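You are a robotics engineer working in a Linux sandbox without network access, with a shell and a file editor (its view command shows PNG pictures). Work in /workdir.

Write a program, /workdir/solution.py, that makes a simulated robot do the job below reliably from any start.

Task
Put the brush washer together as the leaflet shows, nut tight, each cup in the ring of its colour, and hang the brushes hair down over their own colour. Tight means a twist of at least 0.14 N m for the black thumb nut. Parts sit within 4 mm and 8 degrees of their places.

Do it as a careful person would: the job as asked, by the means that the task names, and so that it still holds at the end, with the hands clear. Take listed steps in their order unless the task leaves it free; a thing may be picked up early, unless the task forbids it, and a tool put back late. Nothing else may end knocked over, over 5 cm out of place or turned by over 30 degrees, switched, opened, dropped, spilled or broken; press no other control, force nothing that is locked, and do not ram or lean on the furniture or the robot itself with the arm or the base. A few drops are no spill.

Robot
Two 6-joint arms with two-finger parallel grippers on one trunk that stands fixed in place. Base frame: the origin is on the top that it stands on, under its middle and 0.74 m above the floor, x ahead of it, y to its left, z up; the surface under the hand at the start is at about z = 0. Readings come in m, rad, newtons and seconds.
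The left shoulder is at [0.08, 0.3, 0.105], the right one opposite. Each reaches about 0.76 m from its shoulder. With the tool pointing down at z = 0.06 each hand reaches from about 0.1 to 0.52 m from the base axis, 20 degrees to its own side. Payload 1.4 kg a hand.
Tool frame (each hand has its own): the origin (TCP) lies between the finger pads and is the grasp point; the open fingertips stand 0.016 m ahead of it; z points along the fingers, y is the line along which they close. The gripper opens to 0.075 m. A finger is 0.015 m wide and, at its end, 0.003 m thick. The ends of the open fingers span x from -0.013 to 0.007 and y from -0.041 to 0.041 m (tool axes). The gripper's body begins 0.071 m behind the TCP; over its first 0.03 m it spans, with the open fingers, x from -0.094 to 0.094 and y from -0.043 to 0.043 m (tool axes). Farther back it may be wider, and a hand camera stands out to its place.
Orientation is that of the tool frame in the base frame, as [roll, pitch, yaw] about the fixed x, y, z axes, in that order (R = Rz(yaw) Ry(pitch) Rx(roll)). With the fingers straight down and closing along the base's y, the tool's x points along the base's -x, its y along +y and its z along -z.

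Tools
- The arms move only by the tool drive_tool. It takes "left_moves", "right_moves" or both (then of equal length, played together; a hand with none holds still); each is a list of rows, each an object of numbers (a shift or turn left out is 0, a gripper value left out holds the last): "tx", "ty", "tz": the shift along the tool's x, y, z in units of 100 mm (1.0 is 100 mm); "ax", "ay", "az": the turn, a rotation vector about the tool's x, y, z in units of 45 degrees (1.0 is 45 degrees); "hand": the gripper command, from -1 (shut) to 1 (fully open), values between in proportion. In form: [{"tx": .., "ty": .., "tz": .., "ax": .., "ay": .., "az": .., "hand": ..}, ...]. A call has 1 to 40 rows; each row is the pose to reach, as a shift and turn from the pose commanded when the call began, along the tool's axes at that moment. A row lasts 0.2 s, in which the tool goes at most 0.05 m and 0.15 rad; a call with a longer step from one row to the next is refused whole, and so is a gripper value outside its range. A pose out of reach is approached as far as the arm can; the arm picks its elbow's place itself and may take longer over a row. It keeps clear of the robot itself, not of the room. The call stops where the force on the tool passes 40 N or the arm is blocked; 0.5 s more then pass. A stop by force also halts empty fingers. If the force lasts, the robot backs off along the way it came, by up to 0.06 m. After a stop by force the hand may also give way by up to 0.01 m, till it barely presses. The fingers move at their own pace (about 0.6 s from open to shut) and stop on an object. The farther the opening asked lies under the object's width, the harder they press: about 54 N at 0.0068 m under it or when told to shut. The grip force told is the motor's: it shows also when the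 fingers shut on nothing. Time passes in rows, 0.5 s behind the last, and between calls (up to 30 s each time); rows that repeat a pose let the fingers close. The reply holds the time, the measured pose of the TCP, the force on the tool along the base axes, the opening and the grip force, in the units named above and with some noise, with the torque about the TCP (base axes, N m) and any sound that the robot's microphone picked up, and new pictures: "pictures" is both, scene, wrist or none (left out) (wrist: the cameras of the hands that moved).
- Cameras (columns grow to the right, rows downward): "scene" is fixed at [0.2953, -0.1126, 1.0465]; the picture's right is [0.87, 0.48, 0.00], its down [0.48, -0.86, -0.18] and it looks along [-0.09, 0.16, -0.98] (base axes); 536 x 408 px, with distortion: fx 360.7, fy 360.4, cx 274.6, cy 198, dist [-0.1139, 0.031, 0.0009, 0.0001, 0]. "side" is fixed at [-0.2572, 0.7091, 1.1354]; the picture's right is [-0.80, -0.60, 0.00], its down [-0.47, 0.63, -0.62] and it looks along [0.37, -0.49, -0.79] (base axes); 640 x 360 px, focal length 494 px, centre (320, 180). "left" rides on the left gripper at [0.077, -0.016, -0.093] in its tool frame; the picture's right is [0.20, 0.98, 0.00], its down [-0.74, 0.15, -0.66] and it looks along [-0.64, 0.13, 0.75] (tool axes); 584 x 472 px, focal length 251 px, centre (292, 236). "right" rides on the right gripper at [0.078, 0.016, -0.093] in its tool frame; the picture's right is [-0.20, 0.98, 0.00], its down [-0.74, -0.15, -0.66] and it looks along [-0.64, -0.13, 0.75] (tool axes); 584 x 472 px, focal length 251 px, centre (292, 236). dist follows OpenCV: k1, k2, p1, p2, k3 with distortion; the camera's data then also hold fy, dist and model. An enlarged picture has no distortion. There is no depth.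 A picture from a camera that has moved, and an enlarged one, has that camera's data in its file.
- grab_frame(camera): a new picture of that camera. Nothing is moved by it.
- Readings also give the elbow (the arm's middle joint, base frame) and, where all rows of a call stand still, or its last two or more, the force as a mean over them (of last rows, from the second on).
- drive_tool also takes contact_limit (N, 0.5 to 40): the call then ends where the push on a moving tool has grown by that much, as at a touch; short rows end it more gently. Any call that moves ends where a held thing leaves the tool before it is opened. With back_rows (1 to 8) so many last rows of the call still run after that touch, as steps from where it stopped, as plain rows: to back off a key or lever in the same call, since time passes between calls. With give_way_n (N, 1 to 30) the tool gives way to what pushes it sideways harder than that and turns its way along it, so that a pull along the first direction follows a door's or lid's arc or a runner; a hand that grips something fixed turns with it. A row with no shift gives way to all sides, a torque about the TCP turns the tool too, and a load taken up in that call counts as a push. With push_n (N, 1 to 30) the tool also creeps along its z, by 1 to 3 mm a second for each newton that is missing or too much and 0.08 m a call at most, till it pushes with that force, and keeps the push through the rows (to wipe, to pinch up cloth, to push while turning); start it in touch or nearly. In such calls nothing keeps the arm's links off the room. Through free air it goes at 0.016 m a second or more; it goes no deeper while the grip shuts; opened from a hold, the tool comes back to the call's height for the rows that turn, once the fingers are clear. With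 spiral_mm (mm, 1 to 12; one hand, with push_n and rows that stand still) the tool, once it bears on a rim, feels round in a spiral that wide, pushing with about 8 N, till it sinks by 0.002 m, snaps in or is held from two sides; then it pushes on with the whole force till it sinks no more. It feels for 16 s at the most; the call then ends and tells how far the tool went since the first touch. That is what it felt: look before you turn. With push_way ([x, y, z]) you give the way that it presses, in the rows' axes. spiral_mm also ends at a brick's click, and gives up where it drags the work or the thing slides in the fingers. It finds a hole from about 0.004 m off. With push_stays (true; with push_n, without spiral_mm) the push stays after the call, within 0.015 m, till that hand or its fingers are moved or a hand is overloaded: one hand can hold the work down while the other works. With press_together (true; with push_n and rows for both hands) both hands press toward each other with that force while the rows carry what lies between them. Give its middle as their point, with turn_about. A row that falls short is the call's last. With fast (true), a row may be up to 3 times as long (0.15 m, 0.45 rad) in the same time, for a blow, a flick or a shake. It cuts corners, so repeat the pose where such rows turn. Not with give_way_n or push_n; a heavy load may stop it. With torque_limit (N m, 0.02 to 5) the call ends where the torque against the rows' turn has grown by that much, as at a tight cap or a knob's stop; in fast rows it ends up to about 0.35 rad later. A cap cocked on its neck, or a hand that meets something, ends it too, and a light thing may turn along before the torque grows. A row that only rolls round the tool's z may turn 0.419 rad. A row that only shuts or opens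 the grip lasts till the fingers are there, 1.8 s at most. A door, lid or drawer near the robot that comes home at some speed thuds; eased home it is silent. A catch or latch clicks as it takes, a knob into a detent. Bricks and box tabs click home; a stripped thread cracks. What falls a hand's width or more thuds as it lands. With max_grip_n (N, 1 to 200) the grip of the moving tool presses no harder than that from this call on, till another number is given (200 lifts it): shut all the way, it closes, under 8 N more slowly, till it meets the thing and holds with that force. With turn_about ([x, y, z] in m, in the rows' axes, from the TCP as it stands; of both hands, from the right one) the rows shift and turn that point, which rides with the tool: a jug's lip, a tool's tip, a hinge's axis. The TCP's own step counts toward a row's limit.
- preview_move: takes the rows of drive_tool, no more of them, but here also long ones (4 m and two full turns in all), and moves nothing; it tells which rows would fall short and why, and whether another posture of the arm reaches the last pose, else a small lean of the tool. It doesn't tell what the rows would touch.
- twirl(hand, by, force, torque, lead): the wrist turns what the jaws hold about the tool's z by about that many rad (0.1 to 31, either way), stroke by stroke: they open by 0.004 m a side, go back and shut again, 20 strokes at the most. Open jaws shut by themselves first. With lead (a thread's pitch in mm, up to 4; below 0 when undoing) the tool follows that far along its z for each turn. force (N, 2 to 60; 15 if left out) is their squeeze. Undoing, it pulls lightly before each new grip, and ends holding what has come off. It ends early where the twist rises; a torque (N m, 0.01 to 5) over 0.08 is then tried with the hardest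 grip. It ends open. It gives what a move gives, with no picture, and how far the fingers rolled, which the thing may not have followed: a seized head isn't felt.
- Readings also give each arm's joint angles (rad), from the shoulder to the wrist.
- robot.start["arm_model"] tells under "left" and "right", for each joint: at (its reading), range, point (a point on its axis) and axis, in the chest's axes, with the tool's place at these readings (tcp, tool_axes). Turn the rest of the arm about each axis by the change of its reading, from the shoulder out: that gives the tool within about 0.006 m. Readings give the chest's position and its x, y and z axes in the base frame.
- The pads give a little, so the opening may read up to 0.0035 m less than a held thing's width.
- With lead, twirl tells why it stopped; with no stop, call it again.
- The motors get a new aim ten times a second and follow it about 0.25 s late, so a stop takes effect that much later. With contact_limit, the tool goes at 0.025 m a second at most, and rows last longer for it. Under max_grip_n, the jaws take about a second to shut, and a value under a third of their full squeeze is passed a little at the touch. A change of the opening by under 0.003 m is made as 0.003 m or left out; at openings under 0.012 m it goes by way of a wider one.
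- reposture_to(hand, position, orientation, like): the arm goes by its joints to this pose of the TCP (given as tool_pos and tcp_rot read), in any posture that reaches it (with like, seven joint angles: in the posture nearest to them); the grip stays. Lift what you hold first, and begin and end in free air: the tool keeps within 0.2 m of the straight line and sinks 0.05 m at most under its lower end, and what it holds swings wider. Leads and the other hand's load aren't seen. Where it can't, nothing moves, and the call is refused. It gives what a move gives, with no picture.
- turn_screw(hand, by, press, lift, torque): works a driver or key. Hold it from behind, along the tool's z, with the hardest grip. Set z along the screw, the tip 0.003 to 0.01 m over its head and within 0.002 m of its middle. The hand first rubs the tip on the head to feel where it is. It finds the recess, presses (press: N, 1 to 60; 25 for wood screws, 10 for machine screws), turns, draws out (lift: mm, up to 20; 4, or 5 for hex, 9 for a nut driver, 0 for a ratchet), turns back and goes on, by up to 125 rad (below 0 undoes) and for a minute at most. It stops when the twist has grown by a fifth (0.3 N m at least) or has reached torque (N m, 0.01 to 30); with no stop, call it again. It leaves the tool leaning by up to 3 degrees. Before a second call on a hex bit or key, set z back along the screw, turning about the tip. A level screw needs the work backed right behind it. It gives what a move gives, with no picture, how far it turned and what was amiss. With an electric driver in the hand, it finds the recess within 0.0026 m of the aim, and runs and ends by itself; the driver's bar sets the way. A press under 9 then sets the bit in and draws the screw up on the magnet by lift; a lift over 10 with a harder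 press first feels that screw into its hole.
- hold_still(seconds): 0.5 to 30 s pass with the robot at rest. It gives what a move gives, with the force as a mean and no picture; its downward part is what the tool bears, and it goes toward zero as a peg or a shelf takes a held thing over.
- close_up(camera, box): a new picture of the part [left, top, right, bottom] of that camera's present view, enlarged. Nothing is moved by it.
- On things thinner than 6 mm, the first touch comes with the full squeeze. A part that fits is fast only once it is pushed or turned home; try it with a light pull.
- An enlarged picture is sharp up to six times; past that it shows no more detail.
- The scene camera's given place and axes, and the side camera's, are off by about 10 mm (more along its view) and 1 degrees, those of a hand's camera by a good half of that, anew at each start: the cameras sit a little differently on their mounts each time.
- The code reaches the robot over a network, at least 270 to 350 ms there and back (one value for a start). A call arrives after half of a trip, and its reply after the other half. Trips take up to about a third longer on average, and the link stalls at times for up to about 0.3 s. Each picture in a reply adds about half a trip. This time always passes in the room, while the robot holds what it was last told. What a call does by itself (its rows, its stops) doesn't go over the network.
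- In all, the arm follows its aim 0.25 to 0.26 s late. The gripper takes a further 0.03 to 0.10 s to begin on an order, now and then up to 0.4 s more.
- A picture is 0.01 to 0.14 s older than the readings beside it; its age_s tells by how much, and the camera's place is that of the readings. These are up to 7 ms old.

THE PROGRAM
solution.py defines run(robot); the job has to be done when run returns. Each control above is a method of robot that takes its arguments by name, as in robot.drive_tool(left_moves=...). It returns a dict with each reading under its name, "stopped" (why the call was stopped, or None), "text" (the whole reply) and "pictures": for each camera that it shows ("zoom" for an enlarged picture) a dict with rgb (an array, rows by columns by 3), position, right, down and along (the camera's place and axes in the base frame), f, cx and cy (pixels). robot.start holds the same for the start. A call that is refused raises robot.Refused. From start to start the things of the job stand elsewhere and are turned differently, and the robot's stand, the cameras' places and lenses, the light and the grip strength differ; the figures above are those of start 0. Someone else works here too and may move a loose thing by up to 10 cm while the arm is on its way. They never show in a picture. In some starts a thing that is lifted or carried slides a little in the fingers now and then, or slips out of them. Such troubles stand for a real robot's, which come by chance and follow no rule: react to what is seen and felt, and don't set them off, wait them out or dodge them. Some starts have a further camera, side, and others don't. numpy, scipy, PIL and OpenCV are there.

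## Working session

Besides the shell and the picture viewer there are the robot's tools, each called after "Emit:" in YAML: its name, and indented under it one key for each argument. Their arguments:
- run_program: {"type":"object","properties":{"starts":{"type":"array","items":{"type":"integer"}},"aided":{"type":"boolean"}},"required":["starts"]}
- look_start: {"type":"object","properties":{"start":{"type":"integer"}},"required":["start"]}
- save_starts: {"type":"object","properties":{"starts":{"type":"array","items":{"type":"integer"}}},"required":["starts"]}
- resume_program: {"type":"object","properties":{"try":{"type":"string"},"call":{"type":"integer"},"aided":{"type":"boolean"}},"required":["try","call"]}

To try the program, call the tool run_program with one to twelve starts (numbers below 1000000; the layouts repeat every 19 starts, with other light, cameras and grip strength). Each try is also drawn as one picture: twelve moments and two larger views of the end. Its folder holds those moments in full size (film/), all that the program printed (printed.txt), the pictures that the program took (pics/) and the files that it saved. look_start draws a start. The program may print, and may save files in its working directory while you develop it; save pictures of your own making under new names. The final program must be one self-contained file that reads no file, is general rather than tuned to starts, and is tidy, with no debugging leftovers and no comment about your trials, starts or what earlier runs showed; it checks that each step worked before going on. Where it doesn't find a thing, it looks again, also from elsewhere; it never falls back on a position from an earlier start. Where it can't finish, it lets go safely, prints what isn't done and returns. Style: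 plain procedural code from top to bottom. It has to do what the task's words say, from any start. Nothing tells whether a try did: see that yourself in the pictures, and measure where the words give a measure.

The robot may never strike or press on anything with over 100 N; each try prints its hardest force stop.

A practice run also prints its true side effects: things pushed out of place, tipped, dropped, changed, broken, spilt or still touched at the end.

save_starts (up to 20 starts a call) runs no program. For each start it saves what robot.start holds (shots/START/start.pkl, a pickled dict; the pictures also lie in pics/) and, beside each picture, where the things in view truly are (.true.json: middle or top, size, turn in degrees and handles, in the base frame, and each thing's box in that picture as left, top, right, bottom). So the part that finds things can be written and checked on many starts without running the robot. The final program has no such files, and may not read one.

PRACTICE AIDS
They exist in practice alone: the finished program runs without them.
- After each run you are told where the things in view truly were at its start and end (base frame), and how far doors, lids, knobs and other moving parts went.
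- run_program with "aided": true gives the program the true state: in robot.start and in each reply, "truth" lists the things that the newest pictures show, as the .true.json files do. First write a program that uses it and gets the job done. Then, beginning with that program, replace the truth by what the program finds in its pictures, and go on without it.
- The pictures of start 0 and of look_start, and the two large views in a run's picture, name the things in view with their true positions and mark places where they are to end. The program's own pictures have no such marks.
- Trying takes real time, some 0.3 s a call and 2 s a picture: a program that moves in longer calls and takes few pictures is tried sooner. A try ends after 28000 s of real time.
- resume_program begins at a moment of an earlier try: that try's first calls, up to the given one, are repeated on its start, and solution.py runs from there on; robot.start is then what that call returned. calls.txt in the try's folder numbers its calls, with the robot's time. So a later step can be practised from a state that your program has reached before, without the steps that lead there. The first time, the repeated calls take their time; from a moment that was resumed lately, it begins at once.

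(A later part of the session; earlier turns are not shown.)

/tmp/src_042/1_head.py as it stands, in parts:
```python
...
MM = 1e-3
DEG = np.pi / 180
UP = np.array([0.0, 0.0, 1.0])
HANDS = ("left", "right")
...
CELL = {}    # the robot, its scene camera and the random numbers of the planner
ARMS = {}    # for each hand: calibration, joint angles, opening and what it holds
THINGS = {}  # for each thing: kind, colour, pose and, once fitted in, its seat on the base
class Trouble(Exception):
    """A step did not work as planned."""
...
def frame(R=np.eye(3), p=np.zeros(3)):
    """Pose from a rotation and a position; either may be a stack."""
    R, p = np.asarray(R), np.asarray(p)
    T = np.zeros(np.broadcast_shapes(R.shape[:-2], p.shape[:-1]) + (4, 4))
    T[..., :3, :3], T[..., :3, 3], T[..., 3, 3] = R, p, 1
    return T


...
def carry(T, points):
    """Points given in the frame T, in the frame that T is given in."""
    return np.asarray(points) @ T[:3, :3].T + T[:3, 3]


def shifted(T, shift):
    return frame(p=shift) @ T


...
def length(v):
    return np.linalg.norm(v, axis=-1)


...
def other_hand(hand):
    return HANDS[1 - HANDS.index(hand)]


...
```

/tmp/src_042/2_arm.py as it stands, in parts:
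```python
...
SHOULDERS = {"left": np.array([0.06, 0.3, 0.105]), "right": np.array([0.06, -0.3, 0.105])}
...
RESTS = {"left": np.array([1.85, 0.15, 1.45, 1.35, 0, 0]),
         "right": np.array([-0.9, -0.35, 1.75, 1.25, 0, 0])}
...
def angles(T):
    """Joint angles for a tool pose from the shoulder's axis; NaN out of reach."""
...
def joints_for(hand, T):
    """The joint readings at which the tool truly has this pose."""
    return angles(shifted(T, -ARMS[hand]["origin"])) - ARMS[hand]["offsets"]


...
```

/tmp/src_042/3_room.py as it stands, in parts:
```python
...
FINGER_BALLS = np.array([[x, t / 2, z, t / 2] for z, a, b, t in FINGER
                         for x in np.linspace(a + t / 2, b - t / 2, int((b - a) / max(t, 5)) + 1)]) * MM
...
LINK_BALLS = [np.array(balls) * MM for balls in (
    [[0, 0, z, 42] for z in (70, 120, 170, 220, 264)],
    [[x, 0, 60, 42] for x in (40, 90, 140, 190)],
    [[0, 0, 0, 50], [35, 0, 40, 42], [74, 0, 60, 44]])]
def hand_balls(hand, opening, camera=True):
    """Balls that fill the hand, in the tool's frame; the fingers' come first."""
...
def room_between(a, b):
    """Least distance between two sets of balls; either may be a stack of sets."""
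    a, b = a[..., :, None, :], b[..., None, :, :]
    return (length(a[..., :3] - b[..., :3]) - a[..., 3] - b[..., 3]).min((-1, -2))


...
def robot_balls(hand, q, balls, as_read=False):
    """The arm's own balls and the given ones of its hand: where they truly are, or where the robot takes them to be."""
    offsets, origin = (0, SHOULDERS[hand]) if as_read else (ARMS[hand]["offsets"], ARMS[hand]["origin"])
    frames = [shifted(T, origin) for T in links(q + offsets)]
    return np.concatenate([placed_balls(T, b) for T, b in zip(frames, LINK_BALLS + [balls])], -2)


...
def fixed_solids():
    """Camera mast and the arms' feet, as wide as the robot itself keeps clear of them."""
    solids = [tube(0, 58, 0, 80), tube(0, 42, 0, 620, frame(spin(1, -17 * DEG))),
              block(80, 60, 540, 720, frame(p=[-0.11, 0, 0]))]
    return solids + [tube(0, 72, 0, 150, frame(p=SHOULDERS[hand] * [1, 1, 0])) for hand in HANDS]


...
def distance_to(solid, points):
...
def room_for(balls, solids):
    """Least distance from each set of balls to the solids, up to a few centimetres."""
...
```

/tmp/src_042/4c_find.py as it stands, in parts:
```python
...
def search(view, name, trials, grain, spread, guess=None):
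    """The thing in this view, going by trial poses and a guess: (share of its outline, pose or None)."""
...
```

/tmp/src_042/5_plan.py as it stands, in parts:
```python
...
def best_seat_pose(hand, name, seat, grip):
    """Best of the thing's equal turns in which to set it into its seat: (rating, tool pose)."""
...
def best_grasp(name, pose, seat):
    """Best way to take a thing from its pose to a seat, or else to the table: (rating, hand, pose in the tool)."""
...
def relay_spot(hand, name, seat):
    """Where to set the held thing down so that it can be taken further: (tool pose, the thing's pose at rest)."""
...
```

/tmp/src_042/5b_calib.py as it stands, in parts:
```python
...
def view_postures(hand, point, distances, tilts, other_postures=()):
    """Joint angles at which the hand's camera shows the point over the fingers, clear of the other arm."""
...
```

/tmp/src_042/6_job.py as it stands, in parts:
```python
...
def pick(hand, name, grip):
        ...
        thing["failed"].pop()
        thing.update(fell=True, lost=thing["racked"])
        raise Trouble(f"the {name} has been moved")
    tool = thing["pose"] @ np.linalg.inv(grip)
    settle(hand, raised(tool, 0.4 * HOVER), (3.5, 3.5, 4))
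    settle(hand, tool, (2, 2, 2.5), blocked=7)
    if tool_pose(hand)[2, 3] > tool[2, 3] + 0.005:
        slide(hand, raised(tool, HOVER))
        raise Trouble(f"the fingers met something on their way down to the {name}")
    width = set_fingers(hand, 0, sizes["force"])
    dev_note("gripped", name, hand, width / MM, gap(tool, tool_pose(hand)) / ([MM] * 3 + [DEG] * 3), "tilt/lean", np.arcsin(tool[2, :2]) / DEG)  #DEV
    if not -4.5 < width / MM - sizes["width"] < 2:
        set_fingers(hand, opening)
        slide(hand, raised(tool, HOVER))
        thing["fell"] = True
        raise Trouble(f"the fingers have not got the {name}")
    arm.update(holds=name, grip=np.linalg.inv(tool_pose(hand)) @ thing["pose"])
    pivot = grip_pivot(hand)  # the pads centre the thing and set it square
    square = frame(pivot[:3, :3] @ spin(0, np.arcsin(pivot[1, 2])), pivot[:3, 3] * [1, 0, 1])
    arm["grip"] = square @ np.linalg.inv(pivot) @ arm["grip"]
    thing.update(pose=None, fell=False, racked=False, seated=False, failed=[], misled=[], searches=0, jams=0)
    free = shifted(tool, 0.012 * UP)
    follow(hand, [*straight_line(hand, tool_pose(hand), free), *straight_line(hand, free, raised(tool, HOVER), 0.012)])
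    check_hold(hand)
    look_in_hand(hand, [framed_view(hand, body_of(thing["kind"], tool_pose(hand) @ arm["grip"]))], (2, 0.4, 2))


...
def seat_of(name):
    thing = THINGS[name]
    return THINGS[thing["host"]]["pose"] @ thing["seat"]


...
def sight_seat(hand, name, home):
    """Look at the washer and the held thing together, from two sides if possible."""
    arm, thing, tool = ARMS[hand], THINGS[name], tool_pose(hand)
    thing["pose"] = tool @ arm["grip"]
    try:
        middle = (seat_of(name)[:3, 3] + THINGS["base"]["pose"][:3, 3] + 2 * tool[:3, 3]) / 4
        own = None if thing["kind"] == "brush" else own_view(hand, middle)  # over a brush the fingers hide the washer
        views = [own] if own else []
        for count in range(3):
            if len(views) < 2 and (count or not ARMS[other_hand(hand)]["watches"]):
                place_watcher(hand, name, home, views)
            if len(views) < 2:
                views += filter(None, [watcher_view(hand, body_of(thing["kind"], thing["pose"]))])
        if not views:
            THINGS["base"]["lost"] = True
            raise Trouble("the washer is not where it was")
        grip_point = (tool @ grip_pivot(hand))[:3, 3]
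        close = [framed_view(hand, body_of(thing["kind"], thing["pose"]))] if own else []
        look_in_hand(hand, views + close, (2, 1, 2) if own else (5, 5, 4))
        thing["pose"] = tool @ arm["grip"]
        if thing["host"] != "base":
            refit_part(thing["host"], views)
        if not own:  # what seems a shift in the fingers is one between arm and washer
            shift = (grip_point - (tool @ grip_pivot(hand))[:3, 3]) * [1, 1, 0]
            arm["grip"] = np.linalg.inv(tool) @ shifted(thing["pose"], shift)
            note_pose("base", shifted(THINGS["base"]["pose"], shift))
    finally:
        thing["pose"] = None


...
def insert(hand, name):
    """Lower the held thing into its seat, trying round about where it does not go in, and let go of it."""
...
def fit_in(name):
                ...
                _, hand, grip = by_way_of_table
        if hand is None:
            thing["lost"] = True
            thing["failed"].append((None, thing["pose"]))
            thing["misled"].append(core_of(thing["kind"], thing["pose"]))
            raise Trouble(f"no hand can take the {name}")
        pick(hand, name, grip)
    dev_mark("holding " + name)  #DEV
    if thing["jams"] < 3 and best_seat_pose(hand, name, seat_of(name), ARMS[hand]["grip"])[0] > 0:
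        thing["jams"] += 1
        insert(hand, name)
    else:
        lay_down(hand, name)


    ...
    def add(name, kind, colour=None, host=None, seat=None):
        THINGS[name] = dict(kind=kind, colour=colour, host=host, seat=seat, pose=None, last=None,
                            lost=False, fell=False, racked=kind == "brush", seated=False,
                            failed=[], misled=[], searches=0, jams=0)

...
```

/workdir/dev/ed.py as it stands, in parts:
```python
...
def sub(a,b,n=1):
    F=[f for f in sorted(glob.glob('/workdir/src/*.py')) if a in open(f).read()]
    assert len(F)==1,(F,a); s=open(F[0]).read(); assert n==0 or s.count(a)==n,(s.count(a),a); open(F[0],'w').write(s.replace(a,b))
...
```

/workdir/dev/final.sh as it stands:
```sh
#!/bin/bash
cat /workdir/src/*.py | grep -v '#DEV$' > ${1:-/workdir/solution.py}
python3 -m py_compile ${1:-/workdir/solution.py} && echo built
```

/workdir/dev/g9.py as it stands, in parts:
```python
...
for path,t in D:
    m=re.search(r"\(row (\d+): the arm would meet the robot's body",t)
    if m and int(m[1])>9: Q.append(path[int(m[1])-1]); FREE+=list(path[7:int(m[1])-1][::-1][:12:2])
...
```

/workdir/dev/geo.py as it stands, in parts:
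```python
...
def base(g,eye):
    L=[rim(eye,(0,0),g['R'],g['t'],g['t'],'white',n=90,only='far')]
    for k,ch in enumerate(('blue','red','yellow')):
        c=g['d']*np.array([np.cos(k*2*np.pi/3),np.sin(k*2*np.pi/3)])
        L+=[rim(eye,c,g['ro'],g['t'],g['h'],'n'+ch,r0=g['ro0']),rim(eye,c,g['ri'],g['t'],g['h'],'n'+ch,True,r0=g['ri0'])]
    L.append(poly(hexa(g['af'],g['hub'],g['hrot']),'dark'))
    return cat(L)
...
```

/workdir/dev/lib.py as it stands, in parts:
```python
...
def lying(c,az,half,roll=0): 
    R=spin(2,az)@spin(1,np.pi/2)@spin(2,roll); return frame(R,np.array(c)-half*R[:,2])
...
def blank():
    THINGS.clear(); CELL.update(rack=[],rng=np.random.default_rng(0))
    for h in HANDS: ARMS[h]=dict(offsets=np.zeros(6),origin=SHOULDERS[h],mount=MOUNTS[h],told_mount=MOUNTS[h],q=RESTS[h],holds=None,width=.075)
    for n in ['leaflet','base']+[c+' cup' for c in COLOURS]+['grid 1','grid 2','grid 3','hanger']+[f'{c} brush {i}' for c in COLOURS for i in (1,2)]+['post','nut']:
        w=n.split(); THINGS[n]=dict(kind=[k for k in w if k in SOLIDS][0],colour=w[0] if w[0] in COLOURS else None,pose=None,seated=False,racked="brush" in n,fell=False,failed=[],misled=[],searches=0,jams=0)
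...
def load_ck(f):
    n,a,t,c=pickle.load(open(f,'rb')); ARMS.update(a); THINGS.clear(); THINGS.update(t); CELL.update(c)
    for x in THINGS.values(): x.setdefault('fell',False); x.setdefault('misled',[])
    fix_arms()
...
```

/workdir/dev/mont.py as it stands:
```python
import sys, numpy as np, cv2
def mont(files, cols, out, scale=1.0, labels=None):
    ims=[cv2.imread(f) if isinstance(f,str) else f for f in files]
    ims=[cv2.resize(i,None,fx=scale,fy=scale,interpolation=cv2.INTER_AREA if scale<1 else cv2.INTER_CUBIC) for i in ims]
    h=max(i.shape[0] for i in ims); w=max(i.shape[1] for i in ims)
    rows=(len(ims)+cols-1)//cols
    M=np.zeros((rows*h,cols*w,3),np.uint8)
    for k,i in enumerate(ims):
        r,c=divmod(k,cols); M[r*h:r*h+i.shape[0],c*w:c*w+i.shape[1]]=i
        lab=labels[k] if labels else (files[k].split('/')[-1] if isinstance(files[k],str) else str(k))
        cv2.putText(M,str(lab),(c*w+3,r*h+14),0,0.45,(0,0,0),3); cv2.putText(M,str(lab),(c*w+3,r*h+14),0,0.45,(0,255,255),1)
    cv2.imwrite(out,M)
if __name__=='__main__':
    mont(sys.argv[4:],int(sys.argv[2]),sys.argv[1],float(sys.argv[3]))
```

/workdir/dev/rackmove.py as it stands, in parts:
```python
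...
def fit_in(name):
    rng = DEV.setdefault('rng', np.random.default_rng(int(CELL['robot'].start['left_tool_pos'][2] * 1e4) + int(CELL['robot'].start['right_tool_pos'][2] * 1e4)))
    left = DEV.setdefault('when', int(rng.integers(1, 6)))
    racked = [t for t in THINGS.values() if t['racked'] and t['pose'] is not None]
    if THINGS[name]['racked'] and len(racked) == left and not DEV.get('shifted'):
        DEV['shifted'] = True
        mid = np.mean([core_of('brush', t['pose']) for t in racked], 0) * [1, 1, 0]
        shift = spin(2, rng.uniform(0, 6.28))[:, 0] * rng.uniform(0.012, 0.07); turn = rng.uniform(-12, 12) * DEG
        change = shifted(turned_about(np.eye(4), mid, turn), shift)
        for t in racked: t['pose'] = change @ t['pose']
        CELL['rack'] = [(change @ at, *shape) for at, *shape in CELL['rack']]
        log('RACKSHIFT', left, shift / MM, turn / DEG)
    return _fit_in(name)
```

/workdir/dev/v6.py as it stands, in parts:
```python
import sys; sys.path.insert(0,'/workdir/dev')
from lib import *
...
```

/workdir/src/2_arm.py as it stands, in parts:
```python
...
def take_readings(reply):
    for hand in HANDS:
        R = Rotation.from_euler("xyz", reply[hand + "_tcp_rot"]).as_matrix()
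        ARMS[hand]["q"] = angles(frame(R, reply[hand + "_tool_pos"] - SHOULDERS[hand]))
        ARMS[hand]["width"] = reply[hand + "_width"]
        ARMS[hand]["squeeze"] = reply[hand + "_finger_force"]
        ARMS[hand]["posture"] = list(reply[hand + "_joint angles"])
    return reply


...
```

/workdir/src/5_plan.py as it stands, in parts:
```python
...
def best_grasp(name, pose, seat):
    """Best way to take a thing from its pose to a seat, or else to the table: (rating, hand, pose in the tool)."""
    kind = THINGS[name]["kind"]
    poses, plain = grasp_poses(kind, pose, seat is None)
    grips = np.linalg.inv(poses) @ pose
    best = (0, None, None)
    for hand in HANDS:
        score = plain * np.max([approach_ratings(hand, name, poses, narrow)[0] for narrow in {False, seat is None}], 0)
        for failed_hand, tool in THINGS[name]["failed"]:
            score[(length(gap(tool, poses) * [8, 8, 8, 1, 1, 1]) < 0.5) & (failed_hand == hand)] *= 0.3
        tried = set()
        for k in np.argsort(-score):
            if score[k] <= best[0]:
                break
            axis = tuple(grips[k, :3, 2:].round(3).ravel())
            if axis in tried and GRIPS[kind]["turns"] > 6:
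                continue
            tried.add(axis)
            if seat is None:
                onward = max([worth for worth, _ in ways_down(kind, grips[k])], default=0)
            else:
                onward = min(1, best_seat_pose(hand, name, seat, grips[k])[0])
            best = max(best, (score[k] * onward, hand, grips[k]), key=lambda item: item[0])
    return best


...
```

```bash
cd /workdir; cat > dev/z1.py <<'EOF'
import lib,re,ast
from lib import *
blank(); CELL['area']=np.zeros((1,3))
rows=[]
for f in sorted(glob.glob('/workdir/runs/0*/replies.txt')):
    for m in re.split(r'\n(?=\d+ [a-z_]+ \{)',open(f).read()):
        h=re.match(r"(\d+) drive_tool \{'(left|right)_moves",m)
        if not h: continue
        hand=h[2]; g=lambda k:(re.search(k+r': (.*)',m) or [0,None])[1]
        if g(hand+'_tool_pos') is None: continue
        p=np.array(eval(g(hand+'_tool_pos'))); 
        stop="robot's body" in m
        if not stop and length((p-SHOULDERS[hand])[:2])>0.24: continue
        R=Rotation.from_euler('xyz',eval(g(hand+'_tcp_rot'))).as_matrix(); q=angles(frame(R,p-SHOULDERS[hand])); w=float(g(hand+'_width'))
        b=robot_balls(hand,q[None],hand_balls(hand,w),as_read=True)[0]
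        nu=len(LINK_BALLS[0]); nl=sum(map(len,LINK_BALLS))
        S=fixed_solids(); foot=S[3+HANDS.index(hand)]
        d=distance_to(foot,b[nu:,:3])-b[nu:,3]; k=d.argmin()
        dm=room_for(b[None,nu:],S[:3])[0]
        pa=b[nl+2*len(FINGER_BALLS):]
        rows.append((stop,d.min()/MM,dm/MM,room_between(pa,b[:nu+2])/MM,f[14:27],h[1],hand,b[nu+k][2]/MM,k,q))
pickle.dump(rows,open('/tmp/z1.pkl','wb'))
print(len(rows))
for r in rows:
    if r[0]: print('STOP',np.round(r[1:4]),*r[4:7],round(r[7]),r[8],r[9])
ok=sorted([r for r in rows if not r[0]],key=lambda r:r[1])
for r in ok[:25]: print('ok',np.round(r[1:4]),*r[4:7],round(r[7]),r[8],r[9])
print(np.histogram([r[1] for r in ok],np.arange(-5,45,5)))
EOF
cd dev; OMP_NUM_THREADS=1 timeout 200 python3 z1.py | cut -c1-150 | tail -75
```

```text
STOP [225.  30. 137.] 024_start0/re 514 right 318 0 [ 1.35  0.88  1.03  0.56 -0.53  1.2 ]
STOP [142.  -4.  71.] 024_start0/re 594 left 88 107 [-1.6   0.27  2.16  1.17  1.27  1.04]
STOP [76. -9. 69.] 026_start1/re 478 left 85 107 [-1.61  0.09  2.42  1.2   1.24  0.92]
STOP [113.  -8.  96.] 026_start1/re 544 left 145 125 [-1.66  0.    2.44  0.66  1.3   1.53]
STOP [117.  -9.  72.] 026_start5/re 481 left 89 107 [-1.57  0.19  2.29  1.11  1.31  1.16]
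STOP [92.  6. 59.] 027_start12/r 538 left 111 107 [-1.61  0.15  2.24  1.45  1.17  0.8 ]
STOP [162.  -2. 103.] 027_start13/r 328 right 253 106 [ 1.62 -0.22  1.7   1.33 -0.57  1.56]
STOP [162.  -2. 103.] 027_start13/r 329 right 253 106 [ 1.62 -0.22  1.7   1.33 -0.57  1.56]
STOP [-10.  30.  34.] 027_start16/r 444 left 112 130 [ 0.75 -0.17  2.4   0.99 -0.39  0.54]
STOP [101. -12. 115.] 027_start9/re 67 right 120 105 [ 1.52 -0.02  2.22  1.12 -0.87  1.88]
STOP [102. -10. 116.] 027_start9/re 73 right 98 106 [ 1.5  -0.02  2.22  1.11 -0.86  1.86]
STOP [101. -12. 115.] 027_start9/re 79 right 99 106 [ 1.51 -0.02  2.22  1.11 -0.86  1.86]
STOP [102. -10. 115.] 027_start9/re 85 right 100 106 [ 1.5  -0.02  2.21  1.12 -0.86  1.86]
STOP [101. -10. 116.] 027_start9/re 91 right 98 106 [ 1.5  -0.03  2.22  1.1  -0.86  1.86]
STOP [101. -10. 115.] 027_start9/re 97 right 100 106 [ 1.5  -0.02  2.21  1.12 -0.87  1.88]
STOP [100. -11. 115.] 027_start9/re 103 right 98 106 [ 1.5  -0.02  2.22  1.11 -0.86  1.86]
STOP [101. -12. 115.] 027_start9/re 109 right 99 106 [ 1.51 -0.02  2.22  1.12 -0.87  1.87]
STOP [100. -11. 116.] 027_start9/re 115 right 98 106 [ 1.51 -0.02  2.22  1.11 -0.86  1.86]
STOP [101. -12. 116.] 027_start9/re 121 right 97 106 [ 1.51 -0.02  2.22  1.1  -0.86  1.86]
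STOP [101. -10. 116.] 027_start9/re 127 right 99 106 [ 1.5  -0.02  2.22  1.11 -0.86  1.86]
STOP [216.  18. 143.] 029_start29/r 506 right 384 0 [ 1.54  0.38  1.69  0.29  0.05 -0.03]
STOP [ 6. 30. 22.] 029_start29/r 514 left 70 9 [-1.08 -0.03  2.24  1.42 -0.08 -0.3 ]
STOP [ 6. 30. 23.] 029_start29/r 515 left 70 9 [-1.08 -0.03  2.24  1.42 -0.08 -0.3 ]
STOP [ 5. 30. 23.] 029_start29/r 520 left 72 9 [-1.08 -0.05  2.24  1.42 -0.07 -0.32]
STOP [ 5. 30. 23.] 029_start29/r 521 left 72 9 [-1.08 -0.05  2.24  1.42 -0.07 -0.32]
STOP [ 8. 30. 61.] 030_start4/re 335 left 94 122 [-0.93 -0.77  2.71  0.87  0.48 -1.09]
STOP [ 0. 30. 48.] 031_start108/ 861 left 67 130 [-0.93 -0.23  2.53  1.19  0.62 -1.13]
STOP [157.  12. 122.] 031_start111/ 105 right 173 106 [ 1.52 -0.16  2.    0.97 -0.7   1.51]
STOP [157.  12. 123.] 031_start111/ 106 right 172 106 [ 1.52 -0.17  2.    0.96 -0.69  1.51]
STOP [ 2. 30. 49.] 032_start118/ 551 left 109 122 [-0.98 -0.23  2.52  1.2   0.61 -1.2 ]
STOP [212.  28. 144.] 033_start124/ 363 right 358 1 [ 1.5   0.35  1.77  0.18  0.07 -0.06]
STOP [211.  28. 145.] 033_start124/ 364 right 358 1 [ 1.5   0.34  1.78  0.18  0.07 -0.06]
STOP [219.  30. 140.] 033_start124/ 369 right 377 0 [ 1.38  0.47  1.55  0.45  0.49 -0.56]
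STOP [219.  30. 140.] 033_start124/ 370 right 377 0 [ 1.38  0.47  1.55  0.45  0.49 -0.56]
STOP [225.  30. 118.] 033_start124/ 375 right 332 0 [1.22 0.79 1.15 1.06 0.68 1.77]
STOP [225.  30. 118.] 033_start124/ 376 right 332 0 [1.22 0.79 1.15 1.06 0.68 1.77]
STOP [ 3. 30. 23.] 033_start124/ 382 left 69 9 [-0.82  0.03  2.24  1.43 -0.1  -0.29]
STOP [ 3. 30. 23.] 033_start124/ 383 left 69 9 [-0.82  0.03  2.24  1.43 -0.1  -0.29]
STOP [219.  30. 141.] 033_start124/ 389 right 378 0 [ 1.39  0.46  1.58  0.43  0.49 -0.56]
STOP [219.  30. 141.] 033_start124/ 390 right 378 0 [ 1.39  0.46  1.58  0.43  0.49 -0.56]
STOP [ 8. 13. 30.] 033_start125/ 581 left 149 130 [-1.61 -0.03  2.44  1.12  0.3   0.6 ]
STOP [28. 30. 85.] 033_start126/ 531 left 65 130 [-0.75 -0.69  2.7   0.54  0.37 -0.55]
STOP [29. 30. 88.] 033_start126/ 537 left 63 130 [-0.71 -0.64  2.7   0.52  0.32 -0.53]
STOP [28. 30. 87.] 033_start126/ 543 left 63 130 [-0.72 -0.64  2.69  0.53  0.33 -0.53]
STOP [-0. 30. 53.] 033_start128/ 530 left 110 130 [-0.18 -0.39  2.44  0.8   0.26 -0.09]
STOP [ 8. 30. 52.] 033_start132/ 596 left 101 110 [ 1.64 -0.18  2.49  1.26 -0.28 -1.47]
STOP [-1. 30. 57.] 041_start166/ 582 left 102 130 [ 0.41 -0.4   2.47  0.74 -0.33  0.32]
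STOP [-3. 30. 46.] 043_start182/ 577 left 113 130 [ 0.37 -0.34  2.42  0.81 -0.05  0.12]
STOP [-1. 30. 56.] 043_start182/ 655 left 104 130 [-0.01 -0.4   2.47  0.79  0.26 -0.17]
ok [-11.  30.  34.] 027_start16/r 445 left 111 130 [ 0.75 -0.17  2.4   0.98 -0.39  0.54]
ok [-6. 30. 43.] 033_start132/ 526 left 96 130 [ 0.89 -0.09  2.39  1.09 -0.66  0.85]
ok [-6. 30. 57.] 027_start16/r 382 left 88 130 [ 1.02 -0.26  2.48  0.91 -0.53  0.73]
ok [-6. 30. 36.] 039_start135/ 731 left 103 130 [ 0.84 -0.    2.35  1.11 -0.63  0.78]
ok [-6. 30. 56.] 039_start146/ 609 left 80 130 [-0.71 -0.45  2.58  1.07  0.5  -0.89]
ok [-5. 30. 55.] 041_start176/ 480 left 90 130 [-0.71 -0.26  2.47  0.93  0.5  -0.49]
ok [-5. 30. 32.] 026_start4/re 462 left 111 130 [ 0.01 -0.05  2.36  1.03  0.38 -0.3 ]
ok [-5. 30. 57.] 027_start16/r 381 left 88 130 [ 1.03 -0.26  2.47  0.92 -0.53  0.75]
ok [-5. 30. 44.] 033_start132/ 525 left 97 130 [ 0.89 -0.08  2.38  1.09 -0.66  0.85]
ok [-5. 30. 33.] 026_start4/re 461 left 111 130 [ 0.01 -0.05  2.36  1.02  0.38 -0.3 ]
ok [-5. 30. 36.] 039_start135/ 730 left 103 130 [ 0.84 -0.    2.35  1.11 -0.63  0.78]
ok [-5. 30. 33.] 026_start4/re 460 left 111 130 [ 0.01 -0.05  2.36  1.02  0.38 -0.3 ]
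ok [-5. 30. 55.] 041_start176/ 479 left 91 130 [-0.71 -0.26  2.46  0.94  0.5  -0.49]
ok [-5. 30. 21.] 026_start10/r 197 right 163 130 [ 0.44 -0.31  2.41  1.22  0.08  0.4 ]
ok [-4. 30. 54.] 026_start5/re 397 left 92 130 [-0.72 -0.25  2.46  0.95  0.5  -0.51]
ok [-4. 30. 56.] 039_start146/ 608 left 81 130 [-0.7  -0.44  2.57  1.08  0.49 -0.89]
ok [-4. 30. 33.] 026_start4/re 458 left 110 130 [ 0.01 -0.04  2.36  1.02  0.38 -0.31]
ok [-4. 30. 55.] 026_start5/re 398 left 92 130 [-0.72 -0.24  2.46  0.95  0.5  -0.51]
ok [-4. 30. 39.] 043_start184/ 430 left 100 130 [ 0.95 -0.03  2.36  1.08 -0.6   0.78]
ok [-4. 30. 70.] 041_start175/ 652 left 77 130 [-0.51 -0.42  2.56  0.9   0.53 -0.65]
ok [-4. 30. 21.] 026_start10/r 196 right 164 130 [ 0.44 -0.31  2.41  1.23  0.08  0.4 ]
ok [-4. 30. 40.] 043_start184/ 431 left 100 130 [ 0.95 -0.02  2.36  1.08 -0.59  0.78]
ok [-4. 30. 70.] 041_start175/ 653 left 76 130 [-0.51 -0.42  2.56  0.9   0.52 -0.65]
ok [-4. 30. 86.] 029_start20/r 643 left 58 130 [ 0.07 -0.53  2.66  0.62 -0.55  0.63]
ok [-3. 30. 74.] 041_start168/ 465 left 64 130 [-0.63 -0.19  2.49  0.95  0.78 -0.72]
(array([ 70, 118, 171, 225, 244, 351, 306, 271, 315]), array([-5,  0,  5, 10, 15, 20, 25, 30, 35, 40]))
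```

```bash
cd /workdir; ls runs/043_start184 | grep ck04[6-9]; sed -n '311,326p' runs/043_start184/log.txt | cut -c1-160; cat > dev/z2.py <<'EOF'
import lib
from lib import *
def dev_note(*a,**k): pass
lib.dev_note=dev_note
exec(compile(open('/workdir/src/6_job.py').read(),'6','exec'),lib.__dict__)
from lib import *
import sys
load_ck('/workdir/runs/043_start184/ck0482.pkl'); CELL['rng']=np.random.default_rng(0)
name='first red brush'
for at in ([0.2,-0.05],[0.303,-0.105]):
  for az in (0,-30,-60,30,60):
    P=lying([*at,0.007],az*DEG+np.pi,0.085)
    THINGS[name]['pose']=P; THINGS[name]['failed']=[]
    w,hand,grip=best_grasp(name,P,seat_of(name))
    if hand is None: print(at,az,'none'); continue
    s,tool=best_seat_pose(hand,name,seat_of(name),grip)
    over=joints_for(hand,shifted(tool,0.09*UP)); q0=ARMS[hand]['q']; ARMS[hand]['q']=over
    entry=carry(seat_of(name),0.0715*UP); base=THINGS['base']['pose']; t=time.time()
    n=len(view_postures(other_hand(hand),(entry+base[:3,3])/2,(0.26,0.52),(0,75),[joints_for(hand,tool)]))
    t=time.time()-t
    n2=len(view_postures(other_hand(hand),(entry+base[:3,3])/2,(0.26,0.7),(-20,90),[joints_for(hand,tool)]))
    n3=len(view_postures(other_hand(hand),(entry+base[:3,3])/2,(0.26,0.52),(0,75)))
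    print(at,az,round(w,2),hand,round(s,2),'toolz',tool[:3,2],'q',over,n,n2,n3,round(t,2)); ARMS[hand]['q']=q0
EOF
cd dev; OMP_NUM_THREADS=1 timeout 200 python3 z2.py | cut -c1-170
```

```text
ck0465.pkl
ck0475.pkl
ck0482.pkl
ck0490.pkl
[465 967s cpu62] MARK fit in the first red brush
[470 981s cpu63] seen first red brush 0.96 moved [-0.4 -0.9 -1.6] [ 0.   0.1 -0. ] err[-1.8 -1.5 -1.3] tilt90
[473 988s cpu63] gripped first red brush left 9.40 [ 1.5  1.   1.8 -0.2  0.4 -0.5] tilt/lean [ 0. -0.]
[475 990s cpu63] held first red brush 1 0.80 [ 0.  -0.1 -0.4  0.1  1.1 -0. ] rel[-6.2  0.1  2.7] tilt90 mytilt 89.27
[475 990s cpu63] MARK holding first red brush
[475 990s cpu78] relay first red brush 0.08 [420.1  60.    9.5] [-0.  1.  0.]
[479 1016s cpu78] laid first red brush [ 0.  -0.5  0.1 -0.2  0.1 -0.1]
[480 1017s cpu78] clear left 1.00 65.00 [  5.   -0.2  30.   30.  107.4 362.   23.3  64.8  30.   30.   93.7 361.3]
[482 1020s cpu80] seen first red brush 0.97 moved [-0.9  2.5  6. ] [-4.3 -0.2 -0. ] err[ 0.8 -0.7  0.1] tilt94
[482 1020s cpu80] MARK fit in the first red brush
[483 1024s cpu81] route left 4 2
[485 1028s cpu83] seen first red brush 0.93 moved [2.1 0.9 0.3] [ 0.3 -0.2  0. ] err[2.5 0.3 0.8] tilt94
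[488 1037s cpu83] gripped first red brush left 9.90 [ 0.7 -1.1  0.9  0.2  0.2 -0.2] tilt/lean [-44.7  -0. ]
[490 1039s cpu83] held first red brush 1 0.84 [-0.4 -0.5  0.1  0.2  0.4 -0. ] rel[-2.3  4.9  3.2] tilt94 mytilt 93.86
[490 1039s cpu83] MARK holding first red brush
[491 1041s cpu84] route left 69 3
[0.2, -0.05] 0 0.36 left 1.02 toolz [ 0.81  0.07 -0.58] q [-1.44 -0.26  2.01  1.27  0.92  1.66] 156 82 149 0.1
[0.2, -0.05] -30 0.35 right 1.02 toolz [ 0.86  0.07 -0.51] q [ 1.51  0.4   1.37  1.09 -0.98 -1.76] 0 0 3 0.02
[0.2, -0.05] -60 0.36 left 1.02 toolz [ 0.7   0.06 -0.72] q [-1.37 -0.25  1.89  1.34  0.74  1.73] 156 81 148 0.09
[0.2, -0.05] 30 0.35 left 1.02 toolz [ 0.86  0.07 -0.51] q [-1.46 -0.26  2.07  1.23  1.01  1.63] 164 85 150 0.06
[0.2, -0.05] 60 0.35 right 1.02 toolz [ 0.86  0.07 -0.51] q [ 1.51  0.4   1.37  1.09 -0.98 -1.76] 0 0 1 0.01
[0.303, -0.105] 0 0.36 left 1.02 toolz [ 0.7   0.06 -0.72] q [-1.37 -0.25  1.89  1.34  0.74  1.73] 163 85 147 0.06
[0.303, -0.105] -30 0.36 right 1.02 toolz [ 0.7   0.06 -0.72] q [ 1.47  0.44  1.12  1.33 -0.72 -1.76] 0 0 1 0.01
[0.303, -0.105] -60 0.21 left 1.02 toolz [ 0.96  0.07 -0.27] q [-1.49 -0.25  2.11  1.22  1.27  1.58] 155 89 150 0.06
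[0.303, -0.105] 30 0.35 right 1.02 toolz [ 0.86  0.07 -0.51] q [ 1.51  0.41  1.2   1.25 -0.98 -1.76] 1 0 1 0.01
[0.303, -0.105] 60 0.35 right 1.02 toolz [ 0.86  0.07 -0.51] q [ 1.51  0.41  1.2   1.25 -0.98 -1.76] 1 0 5 0.01
```

```bash
cd /workdir; cat > /tmp/e.py <<'EOF'
import sys; sys.path.insert(0,'/workdir/dev')
from ed import *
sub('''                onward = min(1, best_seat_pose(hand, name, seat, grips[k])[0])
''','''                onward = min(1, best_seat_pose(hand, name, seat, grips[k])[0])
                onward *= 0.3 if hand == THINGS[name]["balked"] else 1
''')
sub('''    if thing["jams"] < 3 and best_seat_pose(hand, name, seat_of(name), ARMS[hand]["grip"])[0] > 0:
''','''    if thing["jams"] == 3:
        thing["balked"] = hand  # the other hand may do better
    if thing["jams"] < 3 and best_seat_pose(hand, name, seat_of(name), ARMS[hand]["grip"])[0] > 0:
''')
sub('''failed=[], misled=[], searches=0, jams=0)

    add("leaflet"''','''failed=[], misled=[], searches=0, jams=0, balked=None)

    add("leaflet"''')
sub('''raise Trouble(f"the fingers met something on their way down to the {name}")''','''raise Trouble(f"the fingers do not get down to the {name}")''')
sub('''            raise Trouble("the washer is not where it was")
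        grip_point''','''            raise Trouble("neither hand's camera shows the washer where it was")
        grip_point''')
EOF
python3 /tmp/e.py; cat > dev/z3.py <<'EOF'
import lib
from lib import *
def dev_note(*a,**k): pass
lib.dev_note=dev_note
exec(compile(open('/workdir/src/6_job.py').read(),'6','exec'),lib.__dict__)
from lib import *
load_ck('/workdir/runs/043_start184/ck0482.pkl'); CELL['rng']=np.random.default_rng(0)
name='first red brush'
for t in THINGS.values(): t['balked']=None
ARMS['left']['q']=RESTS['left']
for at,az in (([0.2,-0.05],-30),([0.303,-0.105],-30),([0.303,-0.105],60)):
    P=lying([*at,0.007],az*DEG+np.pi,0.085)
    THINGS[name].update(pose=P,failed=[],balked=None)
    w,hand,grip=best_grasp(name,P,seat_of(name))
    ARMS[hand].update(grip=grip,holds=name); THINGS[name].update(pose=None,balked=hand); t=time.time()
    tool,rest_=relay_spot(hand,name,seat_of(name))
    w2,h2,g2=best_grasp(name,rest_,seat_of(name))
    print(hand,w,'->',rest_[:3,3],rest_[:3,2],h2,w2,round(time.time()-t)); ARMS[hand]['holds']=None
EOF
cd dev; OMP_NUM_THREADS=1 timeout 200 python3 z3.py | cut -c1-170
```

```text
right 0.35490381056767234 -> [ 0.39 -0.15  0.01] [-0.97  0.26  0.  ] left 0.41213203435596957 17
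right 0.36213203435596925 -> [ 0.34 -0.2   0.01] [-0.87  0.5  -0.  ] left 0.4121320343559703 17
right 0.3549038105676704 -> [ 0.39 -0.13  0.01] [-0.97  0.26  0.  ] left 0.4121320343559711 16
```

```bash
cd /workdir; cp -r src /tmp/src_044; dev/final.sh; cp solution.py /tmp/solution_clean_044.py; grep -n "DEV\|dev_" solution.py; awk 'length>120' solution.py | wc -l; diff /tmp/solution_clean_042.py solution.py
```

```text
built
0
1475a1476
>                 onward *= 0.3 if hand == THINGS[name]["balked"] else 1
1819c1820
<         raise Trouble(f"the fingers met something on their way down to the {name}")
---
>         raise Trouble(f"the fingers do not get down to the {name}")
1941c1942
<             raise Trouble("the washer is not where it was")
---
>             raise Trouble("neither hand's camera shows the washer where it was")
2094a2096,2097
>     if thing["jams"] == 3:
>         thing["balked"] = hand  # the other hand may do better
2168c2171
<                             failed=[], misled=[], searches=0, jams=0)
---
>                             failed=[], misled=[], searches=0, jams=0, balked=None)
```

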